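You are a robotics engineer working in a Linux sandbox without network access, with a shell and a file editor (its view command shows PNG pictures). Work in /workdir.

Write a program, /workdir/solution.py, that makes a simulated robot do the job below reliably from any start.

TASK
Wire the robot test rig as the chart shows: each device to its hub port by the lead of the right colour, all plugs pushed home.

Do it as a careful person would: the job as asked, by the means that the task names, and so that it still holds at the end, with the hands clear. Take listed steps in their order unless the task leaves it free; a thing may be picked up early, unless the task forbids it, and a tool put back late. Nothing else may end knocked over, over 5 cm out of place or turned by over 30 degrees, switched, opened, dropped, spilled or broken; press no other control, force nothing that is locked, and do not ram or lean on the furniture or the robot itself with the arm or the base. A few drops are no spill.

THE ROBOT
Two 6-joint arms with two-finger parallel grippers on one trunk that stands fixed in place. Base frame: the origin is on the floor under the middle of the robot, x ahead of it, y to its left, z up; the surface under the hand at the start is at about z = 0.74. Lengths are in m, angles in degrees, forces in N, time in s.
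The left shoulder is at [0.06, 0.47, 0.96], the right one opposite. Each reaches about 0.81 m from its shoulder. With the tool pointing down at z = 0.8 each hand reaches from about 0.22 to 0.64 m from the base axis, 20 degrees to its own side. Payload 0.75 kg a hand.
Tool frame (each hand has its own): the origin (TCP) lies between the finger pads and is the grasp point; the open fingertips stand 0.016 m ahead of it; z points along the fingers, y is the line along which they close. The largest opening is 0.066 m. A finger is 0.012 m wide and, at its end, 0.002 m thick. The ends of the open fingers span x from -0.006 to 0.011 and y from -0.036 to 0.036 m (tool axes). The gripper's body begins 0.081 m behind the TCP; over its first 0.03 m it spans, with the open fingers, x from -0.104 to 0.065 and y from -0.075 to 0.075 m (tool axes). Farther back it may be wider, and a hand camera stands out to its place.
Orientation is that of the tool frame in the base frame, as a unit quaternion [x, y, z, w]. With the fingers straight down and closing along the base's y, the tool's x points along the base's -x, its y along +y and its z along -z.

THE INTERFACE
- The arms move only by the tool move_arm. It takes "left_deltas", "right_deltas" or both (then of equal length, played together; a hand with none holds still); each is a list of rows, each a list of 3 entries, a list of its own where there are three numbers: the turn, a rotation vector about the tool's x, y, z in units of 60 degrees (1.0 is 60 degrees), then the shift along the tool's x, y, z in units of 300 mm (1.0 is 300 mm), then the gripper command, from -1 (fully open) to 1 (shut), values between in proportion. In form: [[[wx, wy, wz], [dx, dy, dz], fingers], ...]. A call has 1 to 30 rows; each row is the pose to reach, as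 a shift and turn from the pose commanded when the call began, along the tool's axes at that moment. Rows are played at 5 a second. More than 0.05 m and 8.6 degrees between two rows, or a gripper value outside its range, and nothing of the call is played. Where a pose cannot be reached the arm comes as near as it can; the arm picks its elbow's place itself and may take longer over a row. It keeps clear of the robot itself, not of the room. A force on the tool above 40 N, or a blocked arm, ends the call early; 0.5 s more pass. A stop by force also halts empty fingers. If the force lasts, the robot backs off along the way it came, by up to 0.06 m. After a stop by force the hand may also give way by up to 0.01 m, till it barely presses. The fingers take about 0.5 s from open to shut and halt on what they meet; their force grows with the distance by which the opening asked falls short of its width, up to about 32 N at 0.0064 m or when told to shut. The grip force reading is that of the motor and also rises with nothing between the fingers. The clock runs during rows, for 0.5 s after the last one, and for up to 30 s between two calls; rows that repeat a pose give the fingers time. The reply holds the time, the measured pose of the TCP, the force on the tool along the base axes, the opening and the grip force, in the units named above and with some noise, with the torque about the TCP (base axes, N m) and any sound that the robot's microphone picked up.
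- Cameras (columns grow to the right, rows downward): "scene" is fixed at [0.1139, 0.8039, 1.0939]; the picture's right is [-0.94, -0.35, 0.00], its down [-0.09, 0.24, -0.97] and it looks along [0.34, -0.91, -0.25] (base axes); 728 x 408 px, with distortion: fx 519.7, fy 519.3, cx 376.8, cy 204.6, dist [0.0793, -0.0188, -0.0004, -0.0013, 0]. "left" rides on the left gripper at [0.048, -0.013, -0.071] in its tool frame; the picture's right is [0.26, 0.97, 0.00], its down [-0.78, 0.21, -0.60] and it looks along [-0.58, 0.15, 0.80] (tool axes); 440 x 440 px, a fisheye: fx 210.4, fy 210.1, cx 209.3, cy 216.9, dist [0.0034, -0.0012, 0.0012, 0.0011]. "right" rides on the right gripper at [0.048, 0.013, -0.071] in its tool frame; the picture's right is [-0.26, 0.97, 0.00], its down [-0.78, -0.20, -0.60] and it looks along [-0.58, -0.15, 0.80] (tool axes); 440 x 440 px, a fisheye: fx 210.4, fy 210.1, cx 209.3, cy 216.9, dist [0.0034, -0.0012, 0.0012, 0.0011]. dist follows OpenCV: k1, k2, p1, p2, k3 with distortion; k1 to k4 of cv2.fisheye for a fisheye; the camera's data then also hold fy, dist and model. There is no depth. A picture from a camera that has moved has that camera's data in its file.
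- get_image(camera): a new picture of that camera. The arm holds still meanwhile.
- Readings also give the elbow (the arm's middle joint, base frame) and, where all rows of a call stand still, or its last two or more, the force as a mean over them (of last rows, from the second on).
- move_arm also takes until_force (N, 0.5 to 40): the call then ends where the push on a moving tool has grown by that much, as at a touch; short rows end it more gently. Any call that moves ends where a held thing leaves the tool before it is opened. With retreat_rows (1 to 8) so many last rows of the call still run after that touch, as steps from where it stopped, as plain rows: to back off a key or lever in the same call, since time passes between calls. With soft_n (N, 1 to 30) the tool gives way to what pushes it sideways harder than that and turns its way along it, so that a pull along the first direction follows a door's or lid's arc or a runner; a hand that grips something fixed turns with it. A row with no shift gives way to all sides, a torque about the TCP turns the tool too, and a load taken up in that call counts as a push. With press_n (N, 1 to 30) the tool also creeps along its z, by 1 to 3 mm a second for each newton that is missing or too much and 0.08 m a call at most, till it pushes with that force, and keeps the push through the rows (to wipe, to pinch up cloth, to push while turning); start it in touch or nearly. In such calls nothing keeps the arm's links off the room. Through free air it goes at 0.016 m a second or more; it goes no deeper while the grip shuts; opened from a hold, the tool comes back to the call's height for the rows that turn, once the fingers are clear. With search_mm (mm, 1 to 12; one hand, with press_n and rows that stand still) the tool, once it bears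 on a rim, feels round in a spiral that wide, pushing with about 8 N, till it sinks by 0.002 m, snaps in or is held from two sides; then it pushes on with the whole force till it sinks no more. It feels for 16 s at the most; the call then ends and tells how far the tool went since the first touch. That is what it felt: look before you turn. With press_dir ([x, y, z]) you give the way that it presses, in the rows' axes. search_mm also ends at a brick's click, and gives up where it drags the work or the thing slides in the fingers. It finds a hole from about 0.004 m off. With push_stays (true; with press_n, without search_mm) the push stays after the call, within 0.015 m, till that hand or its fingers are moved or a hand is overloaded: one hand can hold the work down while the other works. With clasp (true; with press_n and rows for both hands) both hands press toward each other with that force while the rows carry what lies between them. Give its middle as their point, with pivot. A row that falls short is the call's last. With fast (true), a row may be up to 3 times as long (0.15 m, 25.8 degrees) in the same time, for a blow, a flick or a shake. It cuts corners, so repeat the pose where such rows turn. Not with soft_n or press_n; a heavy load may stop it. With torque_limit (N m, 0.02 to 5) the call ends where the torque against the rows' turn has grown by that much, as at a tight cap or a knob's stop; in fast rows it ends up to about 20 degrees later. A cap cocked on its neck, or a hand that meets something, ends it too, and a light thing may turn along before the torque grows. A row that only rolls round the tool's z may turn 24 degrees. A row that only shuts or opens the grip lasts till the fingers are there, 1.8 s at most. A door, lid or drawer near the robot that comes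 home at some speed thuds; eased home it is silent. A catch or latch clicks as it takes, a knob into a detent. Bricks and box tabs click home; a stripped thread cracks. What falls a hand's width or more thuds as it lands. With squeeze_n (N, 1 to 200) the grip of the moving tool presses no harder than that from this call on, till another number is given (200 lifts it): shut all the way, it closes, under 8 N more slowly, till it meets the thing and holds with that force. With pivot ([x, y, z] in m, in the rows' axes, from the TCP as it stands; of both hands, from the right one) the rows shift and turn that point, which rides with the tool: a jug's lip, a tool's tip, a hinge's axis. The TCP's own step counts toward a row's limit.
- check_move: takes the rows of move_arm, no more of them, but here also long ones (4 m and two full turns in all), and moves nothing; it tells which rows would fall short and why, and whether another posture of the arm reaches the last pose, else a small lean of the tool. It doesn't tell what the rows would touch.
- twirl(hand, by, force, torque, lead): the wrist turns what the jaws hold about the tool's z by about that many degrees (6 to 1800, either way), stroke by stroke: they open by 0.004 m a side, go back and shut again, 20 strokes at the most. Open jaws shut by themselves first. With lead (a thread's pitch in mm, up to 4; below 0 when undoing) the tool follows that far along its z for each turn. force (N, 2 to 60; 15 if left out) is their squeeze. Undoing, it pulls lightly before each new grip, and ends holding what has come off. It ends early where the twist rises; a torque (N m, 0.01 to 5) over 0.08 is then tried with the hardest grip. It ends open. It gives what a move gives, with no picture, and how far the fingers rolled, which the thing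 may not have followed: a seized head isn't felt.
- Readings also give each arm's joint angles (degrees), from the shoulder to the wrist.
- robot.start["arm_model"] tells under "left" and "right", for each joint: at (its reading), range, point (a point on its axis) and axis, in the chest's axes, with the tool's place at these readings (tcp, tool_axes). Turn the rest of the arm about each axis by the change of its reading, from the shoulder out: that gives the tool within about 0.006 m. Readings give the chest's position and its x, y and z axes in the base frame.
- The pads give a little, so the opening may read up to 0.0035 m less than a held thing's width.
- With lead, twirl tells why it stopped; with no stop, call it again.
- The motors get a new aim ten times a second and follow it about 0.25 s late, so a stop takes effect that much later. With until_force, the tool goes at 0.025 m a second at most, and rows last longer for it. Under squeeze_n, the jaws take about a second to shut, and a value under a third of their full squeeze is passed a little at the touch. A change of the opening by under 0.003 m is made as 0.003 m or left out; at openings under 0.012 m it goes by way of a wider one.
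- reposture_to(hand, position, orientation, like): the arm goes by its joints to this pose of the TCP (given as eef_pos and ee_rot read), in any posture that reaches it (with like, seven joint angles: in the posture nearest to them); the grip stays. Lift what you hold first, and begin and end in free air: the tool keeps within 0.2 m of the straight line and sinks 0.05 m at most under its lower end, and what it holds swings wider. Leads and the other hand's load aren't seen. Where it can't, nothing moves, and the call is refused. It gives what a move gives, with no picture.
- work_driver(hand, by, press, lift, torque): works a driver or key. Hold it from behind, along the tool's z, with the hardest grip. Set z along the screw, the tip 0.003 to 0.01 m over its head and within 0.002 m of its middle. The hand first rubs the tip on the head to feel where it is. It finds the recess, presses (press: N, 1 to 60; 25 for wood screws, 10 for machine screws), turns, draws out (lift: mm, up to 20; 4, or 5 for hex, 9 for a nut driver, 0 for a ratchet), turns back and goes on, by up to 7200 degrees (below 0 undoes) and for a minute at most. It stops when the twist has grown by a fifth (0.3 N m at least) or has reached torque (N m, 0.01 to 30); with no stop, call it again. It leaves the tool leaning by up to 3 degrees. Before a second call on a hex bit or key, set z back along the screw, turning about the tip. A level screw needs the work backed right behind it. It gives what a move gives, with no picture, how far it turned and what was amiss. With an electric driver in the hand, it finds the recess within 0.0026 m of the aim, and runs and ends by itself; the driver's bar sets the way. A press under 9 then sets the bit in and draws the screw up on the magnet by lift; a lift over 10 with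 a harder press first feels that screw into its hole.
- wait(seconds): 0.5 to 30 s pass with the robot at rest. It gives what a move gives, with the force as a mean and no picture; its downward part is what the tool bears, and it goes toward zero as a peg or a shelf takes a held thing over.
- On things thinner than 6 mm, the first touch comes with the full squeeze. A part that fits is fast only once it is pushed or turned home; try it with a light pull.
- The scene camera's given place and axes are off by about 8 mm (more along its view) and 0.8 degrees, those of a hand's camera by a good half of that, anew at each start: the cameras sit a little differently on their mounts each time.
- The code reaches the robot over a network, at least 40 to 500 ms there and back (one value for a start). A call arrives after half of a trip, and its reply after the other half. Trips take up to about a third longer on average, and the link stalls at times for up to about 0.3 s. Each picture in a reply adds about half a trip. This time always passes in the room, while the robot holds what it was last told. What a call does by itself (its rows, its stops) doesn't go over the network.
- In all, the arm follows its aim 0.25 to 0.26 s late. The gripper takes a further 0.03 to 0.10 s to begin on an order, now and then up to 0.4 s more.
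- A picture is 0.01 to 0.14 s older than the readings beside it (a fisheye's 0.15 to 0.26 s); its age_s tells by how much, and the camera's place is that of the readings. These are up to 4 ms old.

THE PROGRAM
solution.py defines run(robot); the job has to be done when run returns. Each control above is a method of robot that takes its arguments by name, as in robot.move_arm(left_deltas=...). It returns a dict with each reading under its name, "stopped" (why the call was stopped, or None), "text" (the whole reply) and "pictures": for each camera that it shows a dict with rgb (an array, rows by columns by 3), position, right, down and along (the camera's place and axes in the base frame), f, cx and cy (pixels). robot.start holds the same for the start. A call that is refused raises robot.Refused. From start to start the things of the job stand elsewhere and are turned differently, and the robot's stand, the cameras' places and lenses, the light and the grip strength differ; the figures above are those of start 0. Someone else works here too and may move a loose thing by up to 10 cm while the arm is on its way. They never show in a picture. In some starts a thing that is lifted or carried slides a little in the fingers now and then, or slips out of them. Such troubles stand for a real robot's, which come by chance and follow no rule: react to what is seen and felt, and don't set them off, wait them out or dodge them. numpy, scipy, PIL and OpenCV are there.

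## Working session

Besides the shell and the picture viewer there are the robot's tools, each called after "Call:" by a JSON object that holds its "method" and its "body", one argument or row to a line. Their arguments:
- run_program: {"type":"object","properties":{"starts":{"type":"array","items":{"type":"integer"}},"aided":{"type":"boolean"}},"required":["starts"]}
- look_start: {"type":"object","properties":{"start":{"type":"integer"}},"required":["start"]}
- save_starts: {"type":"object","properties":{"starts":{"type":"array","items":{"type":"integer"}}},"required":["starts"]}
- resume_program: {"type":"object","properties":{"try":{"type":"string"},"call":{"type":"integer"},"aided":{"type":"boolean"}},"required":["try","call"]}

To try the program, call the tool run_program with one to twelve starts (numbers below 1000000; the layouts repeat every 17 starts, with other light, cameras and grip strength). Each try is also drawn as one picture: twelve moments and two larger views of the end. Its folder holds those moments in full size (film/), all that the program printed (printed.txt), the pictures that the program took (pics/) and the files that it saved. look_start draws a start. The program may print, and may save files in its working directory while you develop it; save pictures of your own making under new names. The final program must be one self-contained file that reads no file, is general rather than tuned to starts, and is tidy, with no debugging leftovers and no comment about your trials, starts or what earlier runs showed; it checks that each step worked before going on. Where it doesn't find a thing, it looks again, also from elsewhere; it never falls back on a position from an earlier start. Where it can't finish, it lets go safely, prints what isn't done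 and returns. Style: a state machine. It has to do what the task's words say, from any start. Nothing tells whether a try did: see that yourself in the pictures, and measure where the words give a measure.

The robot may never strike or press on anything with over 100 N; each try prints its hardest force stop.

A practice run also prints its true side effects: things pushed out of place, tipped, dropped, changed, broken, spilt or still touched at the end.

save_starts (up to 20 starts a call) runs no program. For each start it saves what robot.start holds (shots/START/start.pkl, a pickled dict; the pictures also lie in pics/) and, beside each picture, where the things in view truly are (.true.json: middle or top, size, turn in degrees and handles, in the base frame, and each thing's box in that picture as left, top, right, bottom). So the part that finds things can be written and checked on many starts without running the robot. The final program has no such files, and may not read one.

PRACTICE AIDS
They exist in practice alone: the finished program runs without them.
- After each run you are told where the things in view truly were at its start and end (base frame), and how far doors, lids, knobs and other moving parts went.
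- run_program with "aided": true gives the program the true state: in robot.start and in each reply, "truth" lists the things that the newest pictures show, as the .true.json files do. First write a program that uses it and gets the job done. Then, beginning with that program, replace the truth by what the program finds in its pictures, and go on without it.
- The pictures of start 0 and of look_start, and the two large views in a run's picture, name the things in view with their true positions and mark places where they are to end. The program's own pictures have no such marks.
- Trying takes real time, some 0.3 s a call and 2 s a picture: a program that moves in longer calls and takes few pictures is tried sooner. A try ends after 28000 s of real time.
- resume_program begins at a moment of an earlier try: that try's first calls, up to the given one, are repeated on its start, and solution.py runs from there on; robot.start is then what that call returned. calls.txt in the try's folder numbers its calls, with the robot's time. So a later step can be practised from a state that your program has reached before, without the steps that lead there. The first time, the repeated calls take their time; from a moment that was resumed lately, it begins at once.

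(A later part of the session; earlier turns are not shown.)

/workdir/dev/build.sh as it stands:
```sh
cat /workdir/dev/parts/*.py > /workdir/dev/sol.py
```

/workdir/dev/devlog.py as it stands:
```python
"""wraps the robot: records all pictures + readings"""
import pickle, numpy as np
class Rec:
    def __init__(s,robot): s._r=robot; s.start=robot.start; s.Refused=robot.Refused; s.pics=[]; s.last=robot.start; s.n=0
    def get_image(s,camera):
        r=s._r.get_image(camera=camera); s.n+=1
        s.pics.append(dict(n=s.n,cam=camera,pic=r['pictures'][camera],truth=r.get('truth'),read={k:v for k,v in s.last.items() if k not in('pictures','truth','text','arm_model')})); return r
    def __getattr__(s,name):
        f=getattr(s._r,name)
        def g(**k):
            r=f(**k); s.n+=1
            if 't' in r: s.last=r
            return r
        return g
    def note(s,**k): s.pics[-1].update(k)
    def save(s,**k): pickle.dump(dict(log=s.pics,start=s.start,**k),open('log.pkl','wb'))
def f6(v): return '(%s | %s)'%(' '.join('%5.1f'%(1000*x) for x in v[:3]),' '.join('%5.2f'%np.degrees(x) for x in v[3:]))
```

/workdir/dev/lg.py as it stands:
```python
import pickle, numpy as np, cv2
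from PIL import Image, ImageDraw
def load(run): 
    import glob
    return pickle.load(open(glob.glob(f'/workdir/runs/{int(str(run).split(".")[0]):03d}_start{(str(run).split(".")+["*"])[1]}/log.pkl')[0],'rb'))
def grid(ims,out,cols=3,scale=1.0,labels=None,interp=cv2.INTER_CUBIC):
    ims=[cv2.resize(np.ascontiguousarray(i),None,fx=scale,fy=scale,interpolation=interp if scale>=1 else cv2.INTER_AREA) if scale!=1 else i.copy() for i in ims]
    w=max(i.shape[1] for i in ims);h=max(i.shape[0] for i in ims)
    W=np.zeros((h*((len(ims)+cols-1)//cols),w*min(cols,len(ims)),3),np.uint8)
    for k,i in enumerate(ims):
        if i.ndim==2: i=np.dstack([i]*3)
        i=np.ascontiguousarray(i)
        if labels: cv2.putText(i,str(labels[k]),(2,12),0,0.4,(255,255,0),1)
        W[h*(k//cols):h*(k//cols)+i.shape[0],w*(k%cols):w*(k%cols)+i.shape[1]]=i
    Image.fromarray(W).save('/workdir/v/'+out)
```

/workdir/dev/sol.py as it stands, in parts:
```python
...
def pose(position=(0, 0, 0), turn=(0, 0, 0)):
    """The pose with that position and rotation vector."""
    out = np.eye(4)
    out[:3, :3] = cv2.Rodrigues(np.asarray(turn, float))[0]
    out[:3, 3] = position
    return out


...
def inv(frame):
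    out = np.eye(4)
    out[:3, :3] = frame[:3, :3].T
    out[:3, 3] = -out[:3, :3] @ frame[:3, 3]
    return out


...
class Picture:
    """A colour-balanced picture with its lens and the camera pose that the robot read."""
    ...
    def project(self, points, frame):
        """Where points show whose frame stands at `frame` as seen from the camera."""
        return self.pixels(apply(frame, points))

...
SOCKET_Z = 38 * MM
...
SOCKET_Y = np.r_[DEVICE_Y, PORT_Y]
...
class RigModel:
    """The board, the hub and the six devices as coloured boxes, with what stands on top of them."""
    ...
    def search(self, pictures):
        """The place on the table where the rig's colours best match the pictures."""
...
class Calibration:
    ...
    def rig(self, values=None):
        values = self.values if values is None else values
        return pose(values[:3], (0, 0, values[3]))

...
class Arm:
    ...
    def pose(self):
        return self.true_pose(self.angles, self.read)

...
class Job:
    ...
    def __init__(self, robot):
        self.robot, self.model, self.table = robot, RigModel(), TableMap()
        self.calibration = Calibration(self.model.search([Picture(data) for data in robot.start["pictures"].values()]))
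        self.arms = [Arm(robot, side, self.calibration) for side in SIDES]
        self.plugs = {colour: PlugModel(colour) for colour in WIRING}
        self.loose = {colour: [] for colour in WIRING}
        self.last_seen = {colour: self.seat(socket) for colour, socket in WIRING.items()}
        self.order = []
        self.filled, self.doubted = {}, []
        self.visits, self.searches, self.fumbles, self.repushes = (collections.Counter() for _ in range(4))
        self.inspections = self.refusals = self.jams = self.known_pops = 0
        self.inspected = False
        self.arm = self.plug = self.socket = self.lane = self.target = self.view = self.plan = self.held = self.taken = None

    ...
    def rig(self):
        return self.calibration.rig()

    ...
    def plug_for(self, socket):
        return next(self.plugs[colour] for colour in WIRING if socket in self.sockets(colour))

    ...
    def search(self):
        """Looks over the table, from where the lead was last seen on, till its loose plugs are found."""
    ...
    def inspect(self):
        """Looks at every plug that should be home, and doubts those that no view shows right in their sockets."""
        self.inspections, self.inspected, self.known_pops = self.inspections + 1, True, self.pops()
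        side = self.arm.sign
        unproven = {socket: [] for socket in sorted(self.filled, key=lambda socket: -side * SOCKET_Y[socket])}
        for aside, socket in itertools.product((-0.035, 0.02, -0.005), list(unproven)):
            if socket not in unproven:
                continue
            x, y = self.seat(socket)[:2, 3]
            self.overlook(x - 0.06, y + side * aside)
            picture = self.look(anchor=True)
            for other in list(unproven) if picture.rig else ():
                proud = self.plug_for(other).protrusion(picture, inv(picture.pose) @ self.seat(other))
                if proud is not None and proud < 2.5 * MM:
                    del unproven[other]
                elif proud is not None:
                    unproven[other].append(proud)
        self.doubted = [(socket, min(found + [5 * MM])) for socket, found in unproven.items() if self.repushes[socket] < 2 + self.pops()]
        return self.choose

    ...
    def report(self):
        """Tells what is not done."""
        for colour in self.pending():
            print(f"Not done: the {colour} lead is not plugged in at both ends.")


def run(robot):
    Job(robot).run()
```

Call:
{"method": "run_program", "body": {
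  "starts": [56,58,59,60,61],
  "aided": true
}}

```text
start 56: the program ran to its end; ended at 952 s after 578 calls; force stops 0; side effects: none; picture: runs/034_start56/film.png
truly, at the start (base frame, m): red lead middle [0.281, 0.225, 0.743]; red plug middle [0.374, 0.281, 0.747], turned -75.0 degrees; red plug middle [0.39, 0.221, 0.747], turned -75.0 degrees; yellow lead middle [0.396, 0.286, 0.743]; yellow plug middle [0.471, 0.364, 0.747], turned -60.0 degrees; yellow plug middle [0.502, 0.31, 0.747], turned -60.0 degrees; white lead middle [0.393, 0.147, 0.743]; white plug middle [0.502, 0.131, 0.747], turned -115.0 degrees; white plug middle [0.476, 0.075, 0.747], turned -115.0 degrees; orange lead middle [0.302, -0.05, 0.743]; orange plug middle [0.38, 0.029, 0.747], turned -61.0 degrees; orange plug middle [0.41, -0.026, 0.747], turned -61.0 degrees; blue lead middle [0.251, -0.166, 0.742]; blue plug middle [0.359, -0.158, 0.747], turned -103.0 degrees; blue plug middle [0.345, -0.219, 0.747], turned -103.0 degrees; black lead middle [0.381, -0.225, 0.746]
truly, at the end (base frame, m): red lead middle [0.441, 0.267, 0.763]; red plug middle [0.525, 0.385, 0.778], turned -90.0 degrees; red plug middle [0.525, 0.15, 0.778], turned -90.0 degrees; yellow lead middle [0.433, 0.207, 0.762]; yellow plug middle [0.525, 0.305, 0.778], turned -90.0 degrees; yellow plug middle [0.525, 0.11, 0.778], turned -90.0 degrees; white lead middle [0.428, 0.148, 0.759]; white plug middle [0.527, 0.225, 0.778], turned -90.0 degrees; white plug middle [0.527, 0.07, 0.778], turned -90.0 degrees; orange lead middle [0.428, -0.047, 0.759]; orange plug middle [0.527, 0.03, 0.778], turned -90.0 degrees; orange plug middle [0.527, -0.125, 0.778], turned -90.0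 degrees; blue lead middle [0.433, -0.107, 0.762]; blue plug middle [0.525, -0.01, 0.778], turned -90.0 degrees; blue plug middle [0.525, -0.205, 0.778], turned -91.0 degrees; black lead middle [0.44, -0.167, 0.762]
filled 12 real 580 s t 951.6 {'grasp': 19, 'set_down': 7, 'search': 1, 'enter': 12, 'push': 12, 'tug': 2, 'inspect': 2, 'retake': 3} pops 0

start 58: the program ran to its end; ended at 1362 s after 747 calls; force stops 0; side effects: none; picture: runs/034_start58/film.png
truly, at the start (base frame, m): red lead middle [0.389, 0.201, 0.743]; red plug middle [0.495, 0.176, 0.747], turned -120.0 degrees; red plug middle [0.465, 0.122, 0.747], turned -120.0 degrees; yellow lead middle [0.333, 0.356, 0.743]; yellow plug middle [0.44, 0.338, 0.747], turned -116.0 degrees; yellow plug middle [0.412, 0.282, 0.747], turned -116.0 degrees; white lead middle [0.36, 0.001, 0.743]; white plug middle [0.462, 0.045, 0.747], turned -83.0 degrees; white plug middle [0.469, -0.017, 0.747], turned -83.0 degrees; orange lead middle [0.323, -0.172, 0.745]; orange plug middle [0.412, -0.102, 0.747], turned -69.0 degrees; orange plug middle [0.427, -0.154, 0.747], turned -63.0 degrees; blue lead middle [0.266, -0.308, 0.743]; blue plug middle [0.375, -0.313, 0.747], turned -109.0 degrees; blue plug middle [0.355, -0.371, 0.747], turned -109.0 degrees; black lead middle [0.378, -0.244, 0.744]
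truly, at the end (base frame, m): red lead middle [0.441, 0.167, 0.761]; red plug middle [0.525, 0.285, 0.778], turned -90.0 degrees; red plug middle [0.525, 0.05, 0.778], turned -90.0 degrees; yellow lead middle [0.433, 0.108, 0.761]; yellow plug middle [0.525, 0.205, 0.778], turned -91.0 degrees; yellow plug middle [0.524, 0.011, 0.778], turned -92.0 degrees; white lead middle [0.428, 0.047, 0.76]; white plug middle [0.527, 0.125, 0.778], turned -90.0 degrees; orange lead middle [0.428, -0.148, 0.759]; orange plug middle [0.527, -0.225, 0.778], turned -90.0 degrees; blue lead middle [0.432, -0.207, 0.762]; blue plug middle [0.525, -0.305, 0.777], turned -90.0 degrees; black lead middle [0.443, -0.266, 0.76]; black plug middle [0.525, -0.385, 0.778], turned -90.0 degrees
filled 12 real 788 s t 1362.3 {'grasp': 20, 'set_down': 9, 'tug': 3, 'search': 6, 'enter': 14, 'push': 14, 'straighten': 1, 'inspect': 3, 'retake': 3} pops 1

start 59: the program ran to its end; ended at 1074 s after 674 calls; force stops 0; side effects: none; picture: runs/034_start59/film.png
truly, at the start (base frame, m): red lead middle [0.351, 0.205, 0.743]; red plug middle [0.442, 0.265, 0.747], turned -74.0 degrees; red plug middle [0.459, 0.205, 0.747], turned -73.0 degrees; yellow lead middle [0.348, 0.31, 0.743]; yellow plug middle [0.415, 0.396, 0.747], turned -55.0 degrees; yellow plug middle [0.451, 0.345, 0.747], turned -55.0 degrees; white lead middle [0.265, 0.152, 0.744]; white plug middle [0.375, 0.157, 0.747], turned -105.0 degrees; white plug middle [0.361, 0.095, 0.747], turned -105.0 degrees; orange lead middle [0.336, -0.045, 0.743]; orange plug middle [0.406, 0.038, 0.747], turned -53.0 degrees; orange plug middle [0.443, -0.011, 0.747], turned -53.0 degrees; blue lead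 middle [0.297, -0.273, 0.743]; blue plug middle [0.403, -0.252, 0.747], turned -95.0 degrees; blue plug middle [0.398, -0.314, 0.747], turned -95.0 degrees; black lead middle [0.25, -0.17, 0.743]
truly, at the end (base frame, m): red lead middle [0.391, 0.266, 0.763]; red plug middle [0.474, 0.384, 0.779], turned -88.0 degrees; red plug middle [0.475, 0.15, 0.778], turned -90.0 degrees; yellow lead middle [0.383, 0.208, 0.761]; yellow plug middle [0.475, 0.305, 0.777], turned -90.0 degrees; yellow plug middle [0.475, 0.11, 0.778], turned -90.0 degrees; white lead middle [0.378, 0.148, 0.759]; white plug middle [0.477, 0.225, 0.778], turned -90.0 degrees; white plug middle [0.477, 0.07, 0.778], turned -90.0 degrees; orange lead middle [0.378, -0.044, 0.758]; orange plug middle [0.477, 0.03, 0.778], turned -90.0 degrees; orange plug middle [0.477, -0.125, 0.778], turned -90.0 degrees; blue lead middle [0.383, -0.109, 0.76]; blue plug middle [0.474, -0.01, 0.778], turned -89.0 degrees; blue plug middle [0.475, -0.205, 0.778], turned -90.0 degrees; black lead middle [0.391, -0.167, 0.759]
filled 12 real 656 s t 1074.0 {'grasp': 24, 'set_down': 11, 'tug': 4, 'enter': 13, 'push': 13, 'inspect': 2, 'retake': 3} pops 1

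start 60: the program ran to its end; ended at 1024 s after 663 calls; force stops 0; side effects: none; picture: runs/034_start60/film.png
truly, at the start (base frame, m): red lead middle [0.325, 0.195, 0.743]; red plug middle [0.425, 0.238, 0.747], turned -84.0 degrees; red plug middle [0.432, 0.176, 0.747], turned -84.0 degrees; yellow lead middle [0.357, 0.334, 0.743]; yellow plug middle [0.457, 0.376, 0.747], turned -84.0 degrees; yellow plug middle [0.464, 0.314, 0.747], turned -84.0 degrees; white lead middle [0.32, 0.106, 0.743]; white plug middle [0.43, 0.112, 0.747], turned -104.0 degrees; white plug middle [0.416, 0.051, 0.747], turned -104.0 degrees; orange lead middle [0.267, -0.023, 0.743]; orange plug middle [0.373, -0.054, 0.747], turned -123.0 degrees; orange plug middle [0.339, -0.106, 0.747], turned -123.0 degrees; blue lead middle [0.313, -0.299, 0.744]; blue plug middle [0.416, -0.262, 0.747], turned -86.0 degrees; blue plug middle [0.419, -0.324, 0.747], turned -87.0 degrees; black lead middle [0.354, -0.234, 0.743]
truly, at the end (base frame, m): red lead middle [0.391, 0.217, 0.762]; red plug middle [0.475, 0.335, 0.778], turned -90.0 degrees; red plug middle [0.475, 0.1, 0.778], turned -90.0 degrees; yellow lead middle [0.383, 0.158, 0.762]; yellow plug middle [0.475, 0.255, 0.778], turned -90.0 degrees; yellow plug middle [0.475, 0.06, 0.778], turned -90.0 degrees; white lead middle [0.378, 0.098, 0.759]; white plug middle [0.477, 0.175, 0.778], turned -90.0 degrees; white plug middle [0.477, 0.02, 0.778], turned -91.0 degrees; orange lead middle [0.378, -0.098, 0.759]; orange plug middle [0.477, -0.02, 0.778], turned -89.0 degrees; orange plug middle [0.477, -0.175, 0.778], turned -89.0 degrees; blue lead middle [0.383, -0.16, 0.761]; blue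 plug middle [0.474, -0.061, 0.778], turned -88.0 degrees; blue plug middle [0.475, -0.255, 0.778], turned -90.0 degrees; black lead middle [0.391, -0.217, 0.762]
filled 12 real 627 s t 1024.0 {'search': 2, 'grasp': 22, 'set_down': 9, 'tug': 2, 'enter': 13, 'push': 13, 'inspect': 3, 'retake': 3} pops 1

start 61: the program ran to its end; ended at 899 s after 551 calls; force stops 0; side effects: none; picture: runs/034_start61/film.png
truly, at the start (base frame, m): red lead middle [0.27, 0.223, 0.743]; red plug middle [0.371, 0.263, 0.747], turned -85.0 degrees; red plug middle [0.376, 0.202, 0.747], turned -85.0 degrees; yellow lead middle [0.358, 0.417, 0.743]; yellow plug middle [0.465, 0.399, 0.747], turned -116.0 degrees; yellow plug middle [0.438, 0.343, 0.747], turned -116.0 degrees; white lead middle [0.397, 0.198, 0.743]; white plug middle [0.498, 0.243, 0.747], turned -83.0 degrees; white plug middle [0.506, 0.181, 0.747], turned -83.0 degrees; orange lead middle [0.346, -0.075, 0.744]; orange plug middle [0.418, 0.014, 0.747], turned -54.0 degrees; orange plug middle [0.446, -0.039, 0.747], turned -52.0 degrees; blue lead middle [0.394, -0.365, 0.743]; blue plug middle [0.458, -0.278, 0.747], turned -53.0 degrees; blue plug middle [0.495, -0.327, 0.747], turned -53.0 degrees; black lead middle [0.335, -0.152, 0.744]
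truly, at the end (base frame, m): red lead middle [0.441, 0.267, 0.762]; red plug middle [0.525, 0.385, 0.778], turned -90.0 degrees; red plug middle [0.525, 0.15, 0.778], turned -90.0 degrees; yellow lead middle [0.433, 0.207, 0.762]; yellow plug middle [0.525, 0.305, 0.778], turned -90.0 degrees; yellow plug middle [0.525, 0.11, 0.778], turned -90.0 degrees; white lead middle [0.428, 0.147, 0.759]; white plug middle [0.527, 0.225, 0.778], turned -90.0 degrees; white plug middle [0.527, 0.07, 0.778], turned -90.0 degrees; orange lead middle [0.446, -0.049, 0.76]; orange plug middle [0.527, 0.03, 0.778], turned -89.0 degrees; orange plug middle [0.527, -0.125, 0.778], turned -91.0 degrees; blue lead middle [0.433, -0.108, 0.761]; blue plug middle [0.524, -0.011, 0.778], turned -88.0 degrees; blue plug middle [0.525, -0.205, 0.778], turned -90.0 degrees; black lead middle [0.443, -0.159, 0.76]
filled 12 real 540 s t 898.9 {'grasp': 22, 'set_down': 10, 'enter': 12, 'push': 12, 'tug': 2, 'search': 1, 'inspect': 1} pops 0
```

```bash
cd /workdir/dev; for s in 56 58 59 60 61; do echo "== $s"; grep 'inject\|inspect\|retake\|pop' /workdir/runs/034_start$s/states.txt | cut -c1-170| sed 's/np.float64//g'; done; cat last.py; python last.py 034_start58,034_start61 4 4
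```

```text
== 56
   inject partial 3 [ 9.4 -0.1 -0.8]
   inject partial 11 [ 5.3 -0.7 -0.6]
   inject partial 5 [ 5.7  0.  -0.6]
inspect [c485-514 p93-106] [0, 1, 2, 3, 4, 5, 6, 7, 8, 9, 10, 11] doubted [(11, 0.005), (3, 0.005), (5, 0.005)]
retake [c514-525 p107-107] 
retake [c530-541 p109-109] 
retake [c546-557 p111-111] 
inspect [c562-577 p113-119] [0, 1, 2, 3, 4, 5, 6, 7, 8, 9, 10, 11] doubted []
== 58
   inject partial 9 [ 9.   0.4 -0.1]
   inject pull 5
    ! 485 None pop [ 5.9  1.6 -2.4]
inspect [c490-514 p107-117] [0, 2, 3, 5, 6, 7, 8, 9, 11] doubted [(5, 0.005), (9, 0.005)]
retake [c514-525 p118-118] 
retake [c530-537 p120-120] 
   inject partial 4 [5.5 0.5 0. ]
inspect [c692-713 p150-159] [0, 1, 2, 3, 4, 5, 6, 7, 8, 9, 10, 11] doubted [(4, 0.005)]
retake [c713-724 p160-160] 
inspect [c729-746 p162-169] [0, 1, 2, 3, 4, 5, 6, 7, 8, 9, 10, 11] doubted []
== 59
   inject partial 11 [4.7 0.5 0.7]
   inject partial 5 [6.1 0.5 0. ]
   inject pull 0
    ! 488 None pop [ 4.3  0.3 -2.6]
inspect [c493-524 p90-102] [0, 2, 3, 4, 5, 6, 8, 9, 10, 11] doubted [(0, 0.005), (11, 0.005), (5, 0.005)]
retake [c524-535 p103-103] 
retake [c540-551 p105-105] 
retake [c556-564 p107-107] 
inspect [c658-673 p122-128] [0, 1, 2, 3, 4, 5, 6, 7, 8, 9, 10, 11] doubted []
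== 60
   inject pull 2
    ! 207 None pop [ 5.  -4.1 -3.2]
inspect [c212-218 p48-50] [2] doubted [(2, 0.005)]
retake [c218-225 p51-51] 
   inject partial 0 [ 5.2 -0.3  0.2]
   inject partial 3 [9.3 0.3 0.5]
   inject partial 5 [ 8.7 -0.7  0.1]
inspect [c577-610 p110-123] [0, 1, 2, 3, 4, 5, 6, 7, 8, 9, 10, 11] doubted [(3, 0.005), (0, 0.005)]
retake [c610-621 p124-124] 
retake [c626-638 p126-126] 
inspect [c643-662 p128-136] [0, 1, 2, 3, 4, 5, 6, 7, 8, 9, 10, 11] doubted []
== 61
inspect [c533-550 p100-107] [0, 1, 2, 3, 4, 5, 6, 7, 8, 9, 10, 11] doubted []
"""last.py runs [n] [cols]: montage of the last n right-hand pictures of runs"""
import sys,glob,cv2,numpy as np
runs=sys.argv[1].split(','); n=int(sys.argv[2]) if len(sys.argv)>2 else 6
cols=int(sys.argv[3]) if len(sys.argv)>3 else 3
side=sys.argv[4] if len(sys.argv)>4 else 'right'
ims=[]
for r in runs:
  for d in sorted(glob.glob('/workdir/runs/%s'%r)):
    fs=sorted(glob.glob(d+'/pics/*%s.png'%side),key=lambda f:int(f.split('/')[-1].split('_')[0]))[-n:]
    for f in fs:
        im=cv2.imread(f)[90:290,50:390]; im=cv2.resize(im,None,fx=1.2,fy=1.2,interpolation=cv2.INTER_CUBIC)
        im=im[::-1,::-1].copy()
        cv2.putText(im,d.split('_')[-1]+' '+f.split('/')[-1][:-4],(5,18),0,0.5,(0,255,255),1); ims.append(im)
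while len(ims)%cols: ims.append(np.zeros_like(ims[0]))
cv2.imwrite('/workdir/v/a.png',np.vstack([np.hstack(ims[i:i+cols]) for i in range(0,len(ims),cols)]))
```

View /workdir/v/a.png

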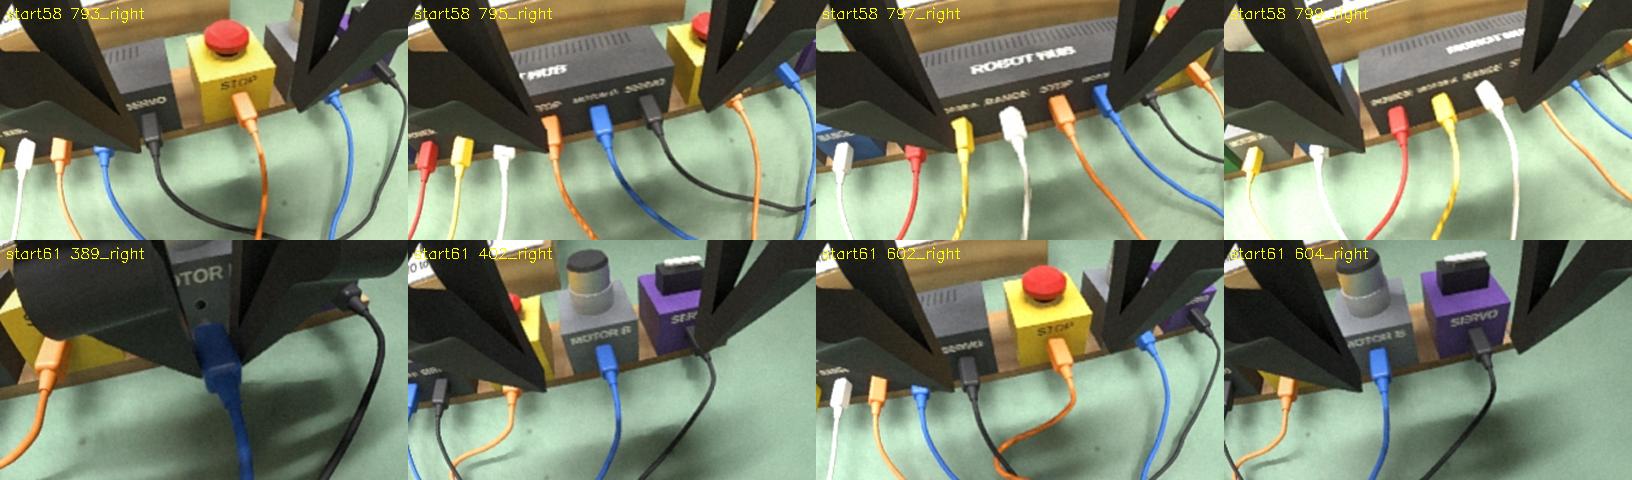

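```bash
cd /workdir/dev; cp ../solution.py inj_partial.py; python - <<'EOF'
p='parts/d_job.py'; s=open(p).read()
s=s.replace('''        self.filled, self.doubted = {}, []
''','''        self.filled, self.unproven, self.doubted = {}, {}, []
''')
s=s.replace('''        unproven = {socket: [] for socket in sorted''','''        unproven = self.unproven = {socket: [] for socket in sorted''')
s=s.replace('''            print(f"Not done: the {colour} lead is not plugged in at both ends.")
''','''            print(f"Not done: the {colour} lead is not plugged in at both ends.")
        for colour in {self.plug_for(socket).colour for socket in self.unproven if socket in self.filled}:
            print(f"Not confirmed: no picture shows both plugs of the {colour} lead right home.")
''')
open(p,'w').write(s)
EOF
sh build.sh; cp sol.py ../solution.py; cp -r parts parts_v4; python -m pyflakes sol.py 2>&1 | head; awk 'length>140' sol.py | wc -l; wc sol.py
```

```text
python3.13: No module named pyflakes
3
 1607 10199 86008 sol.py
```

Call:
{"method": "run_program", "body": {
  "starts": [200,201,202,203,204,205,206,207,208,209]
}}

```text
start 200: the program ran to its end; ended at 1014 s after 598 calls; force stops 0; side effects: none; picture: runs/035_start200/film.png
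truly, at the start (base frame, m): red lead middle [0.306, 0.3, 0.743]; red plug middle [0.4, 0.354, 0.747], turned -77.0 degrees; red plug middle [0.415, 0.294, 0.747], turned -77.0 degrees; yellow lead middle [0.275, 0.427, 0.743]; yellow plug middle [0.38, 0.453, 0.747], turned -93.0 degrees; yellow plug middle [0.377, 0.391, 0.747], turned -93.0 degrees; white lead middle [0.339, 0.192, 0.743]; white plug middle [0.442, 0.233, 0.747], turned -85.0 degrees; white plug middle [0.447, 0.172, 0.747], turned -85.0 degrees; orange lead middle [0.372, 0.008, 0.743]; orange plug middle [0.451, 0.086, 0.747], turned -62.0 degrees; orange plug middle [0.48, 0.031, 0.747], turned -62.0 degrees; blue lead middle [0.279, -0.243, 0.743]; blue plug middle [0.383, -0.211, 0.747], turned -90.0 degrees; blue plug middle [0.384, -0.273, 0.747], turned -90.0 degrees; black lead middle [0.336, -0.12, 0.743]
truly, at the end (base frame, m): red lead middle [0.441, 0.317, 0.763]; red plug middle [0.525, 0.435, 0.778], turned -90.0 degrees; red plug middle [0.525, 0.2, 0.778], turned -90.0 degrees; yellow lead middle [0.432, 0.258, 0.763]; yellow plug middle [0.525, 0.355, 0.778], turned -90.0 degrees; yellow plug middle [0.525, 0.16, 0.778], turned -91.0 degrees; white lead middle [0.428, 0.198, 0.759]; white plug middle [0.527, 0.275, 0.778], turned -90.0 degrees; white plug middle [0.527, 0.12, 0.778], turned -90.0 degrees; orange lead middle [0.428, 0.003, 0.759]; orange plug middle [0.527, 0.08, 0.778], turned -90.0 degrees; orange plug middle [0.527, -0.075, 0.778], turned -90.0 degrees; blue lead middle [0.432, -0.059, 0.763]; blue plug middle [0.524, 0.039, 0.778], turned -86.0 degrees; blue plug middle [0.525, -0.155, 0.778], turned -90.0 degrees; black lead middle [0.441, -0.117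, 0.762]

start 201: the program ran to its end; ended at 881 s after 541 calls; force stops 0; side effects: none; picture: runs/035_start201/film.png
truly, at the start (base frame, m): red lead middle [0.35, 0.166, 0.743]; red plug middle [0.459, 0.158, 0.747], turned -111.0 degrees; red plug middle [0.437, 0.1, 0.747], turned -111.0 degrees; yellow lead middle [0.398, 0.359, 0.743]; yellow plug middle [0.5, 0.322, 0.747], turned -126.0 degrees; yellow plug middle [0.463, 0.272, 0.747], turned -126.0 degrees; white lead middle [0.357, -0.053, 0.743]; white plug middle [0.447, 0.012, 0.747], turned -70.0 degrees; white plug middle [0.468, -0.046, 0.747], turned -70.0 degrees; orange lead middle [0.386, -0.179, 0.749]; orange plug middle [0.472, -0.112, 0.747], turned -68.0 degrees; orange plug middle [0.496, -0.17, 0.747], turned -68.0 degrees; blue lead middle [0.401, -0.426, 0.743]; blue plug middle [0.476, -0.348, 0.747], turned -61.0 degrees; blue plug middle [0.507, -0.402, 0.747], turned -61.0 degrees; black lead middle [0.317, -0.216, 0.743]
truly, at the end (base frame, m): red lead middle [0.44, 0.168, 0.763]; red plug middle [0.525, 0.285, 0.778], turned -89.0 degrees; red plug middle [0.525, 0.051, 0.778], turned -92.0 degrees; yellow lead middle [0.433, 0.11, 0.76]; yellow plug middle [0.525, 0.205, 0.778], turned -91.0 degrees; yellow plug middle [0.524, 0.011, 0.778], turned -93.0 degrees; white lead middle [0.428, 0.048, 0.759]; white plug middle [0.527, 0.125, 0.778], turned -90.0 degrees; white plug middle [0.527, -0.03, 0.778], turned -91.0 degrees; orange lead middle [0.428, -0.149, 0.761]; orange plug middle [0.527, -0.07, 0.778], turned -89.0 degrees; orange plug middle [0.527, -0.225, 0.778], turned -90.0 degrees; blue lead middle [0.432, -0.208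, 0.765]; blue plug middle [0.525, -0.11, 0.778], turned -89.0 degrees; blue plug middle [0.525, -0.305, 0.778], turned -90.0 degrees; black lead middle [0.44, -0.266, 0.766]

start 202: the program ran to its end; ended at 885 s after 551 calls; force stops 0; side effects: none; picture: runs/035_start202/film.png
truly, at the start (base frame, m): red lead middle [0.322, 0.325, 0.743]; red plug middle [0.426, 0.356, 0.747], turned -90.0 degrees; red plug middle [0.426, 0.294, 0.747], turned -90.0 degrees; yellow lead middle [0.34, 0.414, 0.743]; yellow plug middle [0.437, 0.462, 0.747], turned -80.0 degrees; yellow plug middle [0.448, 0.401, 0.747], turned -80.0 degrees; white lead middle [0.37, 0.2, 0.743]; white plug middle [0.476, 0.233, 0.747], turned -89.0 degrees; white plug middle [0.477, 0.171, 0.747], turned -89.0 degrees; orange lead middle [0.36, 0.079, 0.743]; orange plug middle [0.471, 0.082, 0.747], turned -105.0 degrees; orange plug middle [0.455, 0.022, 0.747], turned -105.0 degrees; blue lead middle [0.29, -0.24, 0.743]; blue plug middle [0.374, -0.17, 0.747], turned -67.0 degrees; blue plug middle [0.398, -0.227, 0.747], turned -67.0 degrees; black lead middle [0.32, -0.078, 0.743]
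truly, at the end (base frame, m): red lead middle [0.441, 0.317, 0.762]; red plug middle [0.525, 0.435, 0.778], turned -90.0 degrees; red plug middle [0.525, 0.2, 0.778], turned -91.0 degrees; yellow lead middle [0.433, 0.259, 0.761]; yellow plug middle [0.525, 0.355, 0.778], turned -90.0 degrees; yellow plug middle [0.524, 0.16, 0.778], turned -92.0 degrees; white lead middle [0.428, 0.198, 0.759]; white plug middle [0.527, 0.275, 0.778], turned -90.0 degrees; white plug middle [0.527, 0.12, 0.778], turned -90.0 degrees; orange lead middle [0.428, 0.002, 0.759]; orange plug middle [0.527, 0.08, 0.778], turned -90.0 degrees; orange plug middle [0.527, -0.075, 0.778], turned -91.0 degrees; blue lead middle [0.432, -0.058, 0.764]; blue plug middle [0.525, 0.039, 0.778], turned -89.0 degrees; blue plug middle [0.525, -0.155, 0.778], turned -91.0 degrees; black lead middle [0.441, -0.116, 0.763]

start 203: the program ran to its end; ended at 848 s after 520 calls; force stops 0; side effects: none; picture: runs/035_start203/film.png
truly, at the start (base frame, m): red lead middle [0.256, 0.055, 0.742]; red plug middle [0.329, 0.135, 0.747], turned -59.0 degrees; red plug middle [0.361, 0.082, 0.747], turned -59.0 degrees; yellow lead middle [0.276, 0.297, 0.743]; yellow plug middle [0.368, 0.355, 0.747], turned -74.0 degrees; yellow plug middle [0.385, 0.296, 0.747], turned -74.0 degrees; white lead middle [0.322, 0.082, 0.747]; white plug middle [0.435, 0.078, 0.747], turned -114.0 degrees; white plug middle [0.409, 0.021, 0.747], turned -114.0 degrees; orange lead middle [0.369, -0.046, 0.743]; orange plug middle [0.479, -0.056, 0.747], turned -111.0 degrees; orange plug middle [0.457, -0.114, 0.747], turned -111.0 degrees; blue lead middle [0.399, -0.436, 0.743];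 blue plug middle [0.476, -0.359, 0.747], turned -62.0 degrees; blue plug middle [0.505, -0.413, 0.747], turned -62.0 degrees; black lead middle [0.341, -0.251, 0.743]
truly, at the end (base frame, m): red lead middle [0.442, 0.217, 0.76]; red plug middle [0.525, 0.335, 0.778], turned -90.0 degrees; red plug middle [0.525, 0.1, 0.778], turned -90.0 degrees; yellow lead middle [0.433, 0.157, 0.762]; yellow plug middle [0.525, 0.255, 0.778], turned -90.0 degrees; yellow plug middle [0.525, 0.06, 0.778], turned -90.0 degrees; white lead middle [0.428, 0.091, 0.762]; white plug middle [0.527, 0.175, 0.778], turned -90.0 degrees; white plug middle [0.527, 0.02, 0.778], turned -90.0 degrees; orange lead middle [0.428, -0.097, 0.759]; orange plug middle [0.527, -0.02, 0.778], turned -90.0 degrees; orange plug middle [0.527, -0.175, 0.778], turned -90.0 degrees; blue lead middle [0.433, -0.156, 0.762]; blue plug middle [0.525, -0.06, 0.778], turned -90.0 degrees; blue plug middle [0.525, -0.255, 0.778], turned -90.0 degrees; black lead middle [0.441, -0.216, 0.762]

start 204: the program ran to its end; ended at 860 s after 538 calls; force stops 0; side effects: none; picture: runs/035_start204/film.png
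truly, at the start (base frame, m): red lead middle [0.261, 0.168, 0.744]; red plug middle [0.342, 0.242, 0.747], turned -62.0 degrees; red plug middle [0.367, 0.186, 0.747], turned -65.0 degrees; yellow lead middle [0.331, 0.235, 0.743]; yellow plug middle [0.414, 0.305, 0.747], turned -66.0 degrees; yellow plug middle [0.439, 0.249, 0.747], turned -67.0 degrees; white lead middle [0.261, 0.042, 0.744]; white plug middle [0.345, 0.111, 0.747], turned -66.0 degrees; white plug middle [0.372, 0.056, 0.747], turned -70.0 degrees; orange lead middle [0.261, -0.036, 0.743]; orange plug middle [0.371, -0.054, 0.747], turned -116.0 degrees; orange plug middle [0.344, -0.11, 0.747], turned -116.0 degrees; blue lead middle [0.284, -0.368, 0.743]; blue plug middle [0.374, -0.307, 0.747], turned -73.0 degrees; blue plug middle [0.393, -0.367, 0.747], turned -73.0 degrees; black lead middle [0.28, -0.184, 0.743]
truly, at the end (base frame, m): red lead middle [0.391, 0.217, 0.762]; red plug middle [0.475, 0.335, 0.778], turned -90.0 degrees; red plug middle [0.475, 0.1, 0.778], turned -90.0 degrees; yellow lead middle [0.383, 0.157, 0.762]; yellow plug middle [0.475, 0.255, 0.778], turned -90.0 degrees; yellow plug middle [0.475, 0.06, 0.778], turned -90.0 degrees; white lead middle [0.378, 0.098, 0.759]; white plug middle [0.477, 0.175, 0.778], turned -90.0 degrees; white plug middle [0.477, 0.02, 0.778], turned -90.0 degrees; orange lead middle [0.378, -0.098, 0.759]; orange plug middle [0.477, -0.02, 0.778], turned -89.0 degrees; orange plug middle [0.477, -0.175, 0.778], turned -90.0 degrees; blue lead middle [0.383, -0.157, 0.762]; blue plug middle [0.475, -0.06, 0.778], turned -90.0 degrees; blue plug middle [0.475, -0.255, 0.778], turned -90.0 degrees; black lead middle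 [0.391, -0.216, 0.763]

start 205: the program ran to its end; ended at 1103 s after 650 calls; force stops 0; side effects: none; picture: runs/035_start205/film.png
truly, at the start (base frame, m): red lead middle [0.342, 0.104, 0.743]; red plug middle [0.418, 0.183, 0.747], turned -59.0 degrees; red plug middle [0.447, 0.128, 0.747], turned -62.0 degrees; yellow lead middle [0.338, 0.206, 0.743]; yellow plug middle [0.41, 0.288, 0.747], turned -58.0 degrees; yellow plug middle [0.443, 0.236, 0.747], turned -58.0 degrees; white lead middle [0.336, 0.009, 0.744]; white plug middle [0.448, 0.021, 0.747], turned -96.0 degrees; white plug middle [0.434, -0.039, 0.747], turned -100.0 degrees; orange lead middle [0.404, -0.047, 0.743]; orange plug middle [0.514, -0.056, 0.747], turned -111.0 degrees; orange plug middle [0.492, -0.114, 0.747], turned -111.0 degrees; blue lead middle [0.303, -0.411, 0.743]; blue plug middle [0.4, -0.361, 0.747], turned -79.0 degrees; blue plug middle [0.411, -0.422, 0.747], turned -79.0 degrees; black lead middle [0.35, -0.278, 0.743]
truly, at the end (base frame, m): red lead middle [0.44, 0.168, 0.761]; red plug middle [0.525, 0.285, 0.778], turned -90.0 degrees; red plug middle [0.524, 0.051, 0.778], turned -93.0 degrees; yellow lead middle [0.432, 0.109, 0.762]; yellow plug middle [0.525, 0.205, 0.778], turned -90.0 degrees; yellow plug middle [0.524, 0.011, 0.778], turned -94.0 degrees; white lead middle [0.428, 0.048, 0.759]; white plug middle [0.527, 0.125, 0.778], turned -90.0 degrees; white plug middle [0.527, -0.03, 0.778], turned -91.0 degrees; orange lead middle [0.428, -0.147, 0.759]; orange plug middle [0.527, -0.07, 0.778], turned -89.0 degrees; orange plug middle [0.527, -0.225, 0.778], turned -90.0 degrees; blue lead middle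 [0.433, -0.208, 0.762]; blue plug middle [0.525, -0.11, 0.778], turned -89.0 degrees; blue plug middle [0.525, -0.305, 0.778], turned -90.0 degrees; black lead middle [0.441, -0.267, 0.763]
Not confirmed: no picture shows both plugs of the yellow lead right home.

start 206: the program ran to its end; ended at 931 s after 605 calls; force stops 0; side effects: none; picture: runs/035_start206/film.png
truly, at the start (base frame, m): red lead middle [0.307, 0.207, 0.743]; red plug middle [0.41, 0.242, 0.747], turned -88.0 degrees; red plug middle [0.413, 0.18, 0.747], turned -88.0 degrees; yellow lead middle [0.286, 0.354, 0.743]; yellow plug middle [0.393, 0.34, 0.747], turned -114.0 degrees; yellow plug middle [0.368, 0.283, 0.747], turned -114.0 degrees; white lead middle [0.352, 0.056, 0.743]; white plug middle [0.436, 0.128, 0.747], turned -66.0 degrees; white plug middle [0.461, 0.072, 0.747], turned -66.0 degrees; orange lead middle [0.258, -0.032, 0.743]; orange plug middle [0.369, -0.034, 0.747], turned -108.0 degrees; orange plug middle [0.35, -0.093, 0.747], turned -108.0 degrees; blue lead middle [0.288, -0.308, 0.743]; blue plug middle [0.396, -0.309, 0.748], turned -109.0 degrees; blue plug middle [0.378, -0.37, 0.747], turned -107.0 degrees; black lead middle [0.315, -0.269, 0.744]
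truly, at the end (base frame, m): red lead middle [0.39, 0.22, 0.761]; red plug middle [0.475, 0.335, 0.778], turned -90.0 degrees; red plug middle [0.474, 0.101, 0.778], turned -93.0 degrees; yellow lead middle [0.382, 0.159, 0.762]; yellow plug middle [0.475, 0.255, 0.778], turned -90.0 degrees; yellow plug middle [0.474, 0.061, 0.778], turned -92.0 degrees; white lead middle [0.378, 0.097, 0.759]; white plug middle [0.477, 0.175, 0.778], turned -90.0 degrees; white plug middle [0.477, 0.02, 0.778], turned -91.0 degrees; orange lead middle [0.378, -0.097, 0.758]; orange plug middle [0.477, -0.02, 0.778], turned -90.0 degrees; orange plug middle [0.477, -0.175, 0.778], turned -90.0 degrees; blue lead middle [0.4, -0.153, 0.765]; blue plug middle [0.475, -0.255, 0.778], turned -90.0 degrees; blue plug middle [0.474, -0.061, 0.779], turned 111.0 degrees; black lead middle [0.392, -0.214, 0.762]

start 207: the program ran to its end; ended at 836 s after 539 calls; force stops 0; side effects: none; picture: runs/035_start207/film.png
truly, at the start (base frame, m): red lead middle [0.284, 0.254, 0.743]; red plug middle [0.392, 0.266, 0.747], turned -100.0 degrees; red plug middle [0.381, 0.205, 0.747], turned -100.0 degrees; yellow lead middle [0.339, 0.416, 0.743]; yellow plug middle [0.447, 0.408, 0.747], turned -111.0 degrees; yellow plug middle [0.425, 0.35, 0.747], turned -111.0 degrees; white lead middle [0.399, 0.026, 0.743]; white plug middle [0.47, 0.109, 0.747], turned -54.0 degrees; white plug middle [0.506, 0.058, 0.747], turned -54.0 degrees; orange lead middle [0.35, -0.073, 0.744]; orange plug middle [0.433, 0.0, 0.747], turned -62.0 degrees; orange plug middle [0.458, -0.052, 0.747], turned -64.0 degrees; blue lead middle [0.408, -0.332, 0.743]; blue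 plug middle [0.495, -0.266, 0.747], turned -69.0 degrees; blue plug middle [0.517, -0.324, 0.747], turned -69.0 degrees; black lead middle [0.357, -0.113, 0.744]
truly, at the end (base frame, m): red lead middle [0.441, 0.268, 0.762]; red plug middle [0.525, 0.385, 0.778], turned -89.0 degrees; red plug middle [0.525, 0.15, 0.778], turned -91.0 degrees; yellow lead middle [0.433, 0.208, 0.762]; yellow plug middle [0.525, 0.305, 0.778], turned -90.0 degrees; yellow plug middle [0.525, 0.11, 0.778], turned -90.0 degrees; white lead middle [0.428, 0.152, 0.759]; white plug middle [0.527, 0.225, 0.778], turned -90.0 degrees; white plug middle [0.527, 0.07, 0.778], turned -91.0 degrees; orange lead middle [0.428, -0.047, 0.76]; orange plug middle [0.527, 0.03, 0.778], turned -89.0 degrees; orange plug middle [0.527, -0.125, 0.778], turned -90.0 degrees; blue lead middle [0.433, -0.108, 0.76]; blue plug middle [0.524, -0.011, 0.778], turned -87.0 degrees; blue plug middle [0.525, -0.205, 0.778], turned -90.0 degrees; black lead middle [0.442, -0.168, 0.759]

start 208: the program ran to its end; ended at 875 s after 512 calls; force stops 0; side effects: none; picture: runs/035_start208/film.png
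truly, at the start (base frame, m): red lead middle [0.38, 0.124, 0.743]; red plug middle [0.469, 0.187, 0.747], turned -71.0 degrees; red plug middle [0.489, 0.129, 0.747], turned -71.0 degrees; yellow lead middle [0.273, 0.25, 0.743]; yellow plug middle [0.363, 0.31, 0.747], turned -73.0 degrees; yellow plug middle [0.382, 0.25, 0.747], turned -73.0 degrees; white lead middle [0.357, 0.045, 0.743]; white plug middle [0.463, 0.076, 0.747], turned -90.0 degrees; white plug middle [0.463, 0.014, 0.747], turned -90.0 degrees; orange lead middle [0.291, -0.122, 0.743]; orange plug middle [0.389, -0.07, 0.747], turned -78.0 degrees; orange plug middle [0.401, -0.13, 0.747], turned -77.0 degrees; blue lead middle [0.386, -0.338, 0.743]; blue plug middle [0.493, -0.361, 0.747], turned -119.0 degrees; blue plug middle [0.462, -0.415, 0.747], turned -119.0 degrees; black lead middle [0.389, -0.183, 0.743]
truly, at the end (base frame, m): red lead middle [0.441, 0.167, 0.762]; red plug middle [0.525, 0.285, 0.778], turned -90.0 degrees; red plug middle [0.524, 0.05, 0.778], turned -92.0 degrees; yellow lead middle [0.432, 0.109, 0.762]; yellow plug middle [0.525, 0.205, 0.778], turned -91.0 degrees; yellow plug middle [0.524, 0.011, 0.778], turned -93.0 degrees; white lead middle [0.428, 0.048, 0.759]; white plug middle [0.527, 0.125, 0.778], turned -90.0 degrees; white plug middle [0.527, -0.03, 0.778], turned -92.0 degrees; orange lead middle [0.428, -0.147, 0.759]; orange plug middle [0.527, -0.07, 0.778], turned -90.0 degrees; orange plug middle [0.527, -0.225, 0.778], turned -90.0 degrees; blue lead middle [0.433, -0.207, 0.762]; blue plug middle [0.525, -0.11, 0.778], turned -90.0 degrees; blue plug middle [0.525, -0.305, 0.778], turned -90.0 degrees; black lead middle [0.441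, -0.266, 0.763]

start 209: the program ran to its end; ended at 1149 s after 564 calls; force stops 0; side effects: none; picture: runs/035_start209/film.png
truly, at the start (base frame, m): red lead middle [0.281, 0.225, 0.743]; red plug middle [0.374, 0.281, 0.747], turned -75.0 degrees; red plug middle [0.39, 0.221, 0.747], turned -75.0 degrees; yellow lead middle [0.396, 0.286, 0.743]; yellow plug middle [0.471, 0.365, 0.747], turned -60.0 degrees; yellow plug middle [0.502, 0.311, 0.747], turned -60.0 degrees; white lead middle [0.393, 0.147, 0.743]; white plug middle [0.502, 0.131, 0.747], turned -115.0 degrees; white plug middle [0.476, 0.075, 0.747], turned -115.0 degrees; orange lead middle [0.302, -0.05, 0.743]; orange plug middle [0.38, 0.029, 0.747], turned -61.0 degrees; orange plug middle [0.41, -0.026, 0.747], turned -61.0 degrees; blue lead middle [0.251, -0.165, 0.742]; blue plug middle [0.359, -0.158, 0.747], turned -103.0 degrees; blue plug middle [0.345, -0.219, 0.747], turned -103.0 degrees; black lead middle [0.381, -0.225, 0.746]
truly, at the end (base frame, m): red lead middle [0.441, 0.267, 0.763]; red plug middle [0.525, 0.385, 0.778], turned -90.0 degrees; red plug middle [0.525, 0.15, 0.778], turned -90.0 degrees; yellow lead middle [0.433, 0.207, 0.762]; yellow plug middle [0.525, 0.305, 0.778], turned -90.0 degrees; yellow plug middle [0.525, 0.11, 0.778], turned -90.0 degrees; white lead middle [0.428, 0.148, 0.759]; white plug middle [0.527, 0.225, 0.778], turned -90.0 degrees; white plug middle [0.527, 0.07, 0.778], turned -90.0 degrees; orange lead middle [0.428, -0.047, 0.759]; orange plug middle [0.527, 0.03, 0.778], turned -90.0 degrees; orange plug middle [0.527, -0.125, 0.778], turned -90.0 degrees; blue lead middle [0.432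, -0.109, 0.761]; blue plug middle [0.524, -0.011, 0.778], turned -87.0 degrees; blue plug middle [0.525, -0.205, 0.778], turned -90.0 degrees; black lead middle [0.469, -0.164, 0.768]
```

```bash
cd /workdir/dev; cat > lastb.py <<'EOF'
"""lastb.py runs: for each run, the latest pictures whose middle shows the black sockets (11 and 5), cropped with the seat outline"""
import sys,glob,json,os,cv2,numpy as np
from replay import *
from PIL import Image
ims=[];lab=[]
for r in sys.argv[1].split(','):
  for d in sorted(glob.glob('/workdir/runs/'+r)):
    fs=sorted(glob.glob(d+'/pics/*.png'),key=lambda f:int(os.path.basename(f).split('_')[0]))
    def P(f):
        j=json.load(open(f[:-4]+'.json')); j['rgb']=np.array(Image.open(f).convert('RGB')); return Picture(j)
    model=RigModel(); rig=model.search([P(f) for f in fs[:3]])
    for k in (11,5):
        W=rig@pose((-.013,SOCKET_Y[k],SOCKET_Z))
        for f in fs[::-1]:
            if 'scene' in f: continue
            j=json.load(open(f[:-4]+'.json')); c=np.array(j['position'])
            if abs(c[1]-W[1,3])<.062 and .07<W[0,3]-c[0]<.17 and .12<c[2]-W[2,3]<.2:
                p=P(f); q=p.project(W[:3,3],inv(p.pose)); z=3; h=50
                M=np.array([[-z,0,(q[0]+h)*z],[0,-z,(q[1]+h)*z]])
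                ims.append(cv2.warpAffine((255*(p.rgb.clip(0,255)/255)**.6).astype(np.uint8),M,(2*h*z,2*h*z),flags=cv2.INTER_CUBIC)); lab.append('%s k%d %s/%s'%(d.split('start')[-1],k,os.path.basename(f)[:-4],os.path.basename(fs[-1]).split('_')[0])); break
grid(ims,'a.png',cols=int(sys.argv[2]) if len(sys.argv)>2 else 6,labels=lab)
EOF
ls /workdir/runs/035_start209/pics | head -5; cat /workdir/runs/035_start209/pics/000_left.json | head -c 600; python lastb.py '035_start*' 5
```

```text
000_left.json
000_left.png
000_right.json
000_right.png
000_scene.json
{"position": [0.3193, 0.249, 1.0848], "right": [-0.2567, 0.9664, 0.0082], "down": [0.7794, 0.202, 0.5931], "along": [0.5715, 0.1587, -0.8051], "f": 210.4, "cx": 209.3, "cy": 216.9, "fy": 210.1, "dist": [0.0034, -0.0012, 0.0012, 0.0011], "model": "fisheye", "age_s": 0.193}
```

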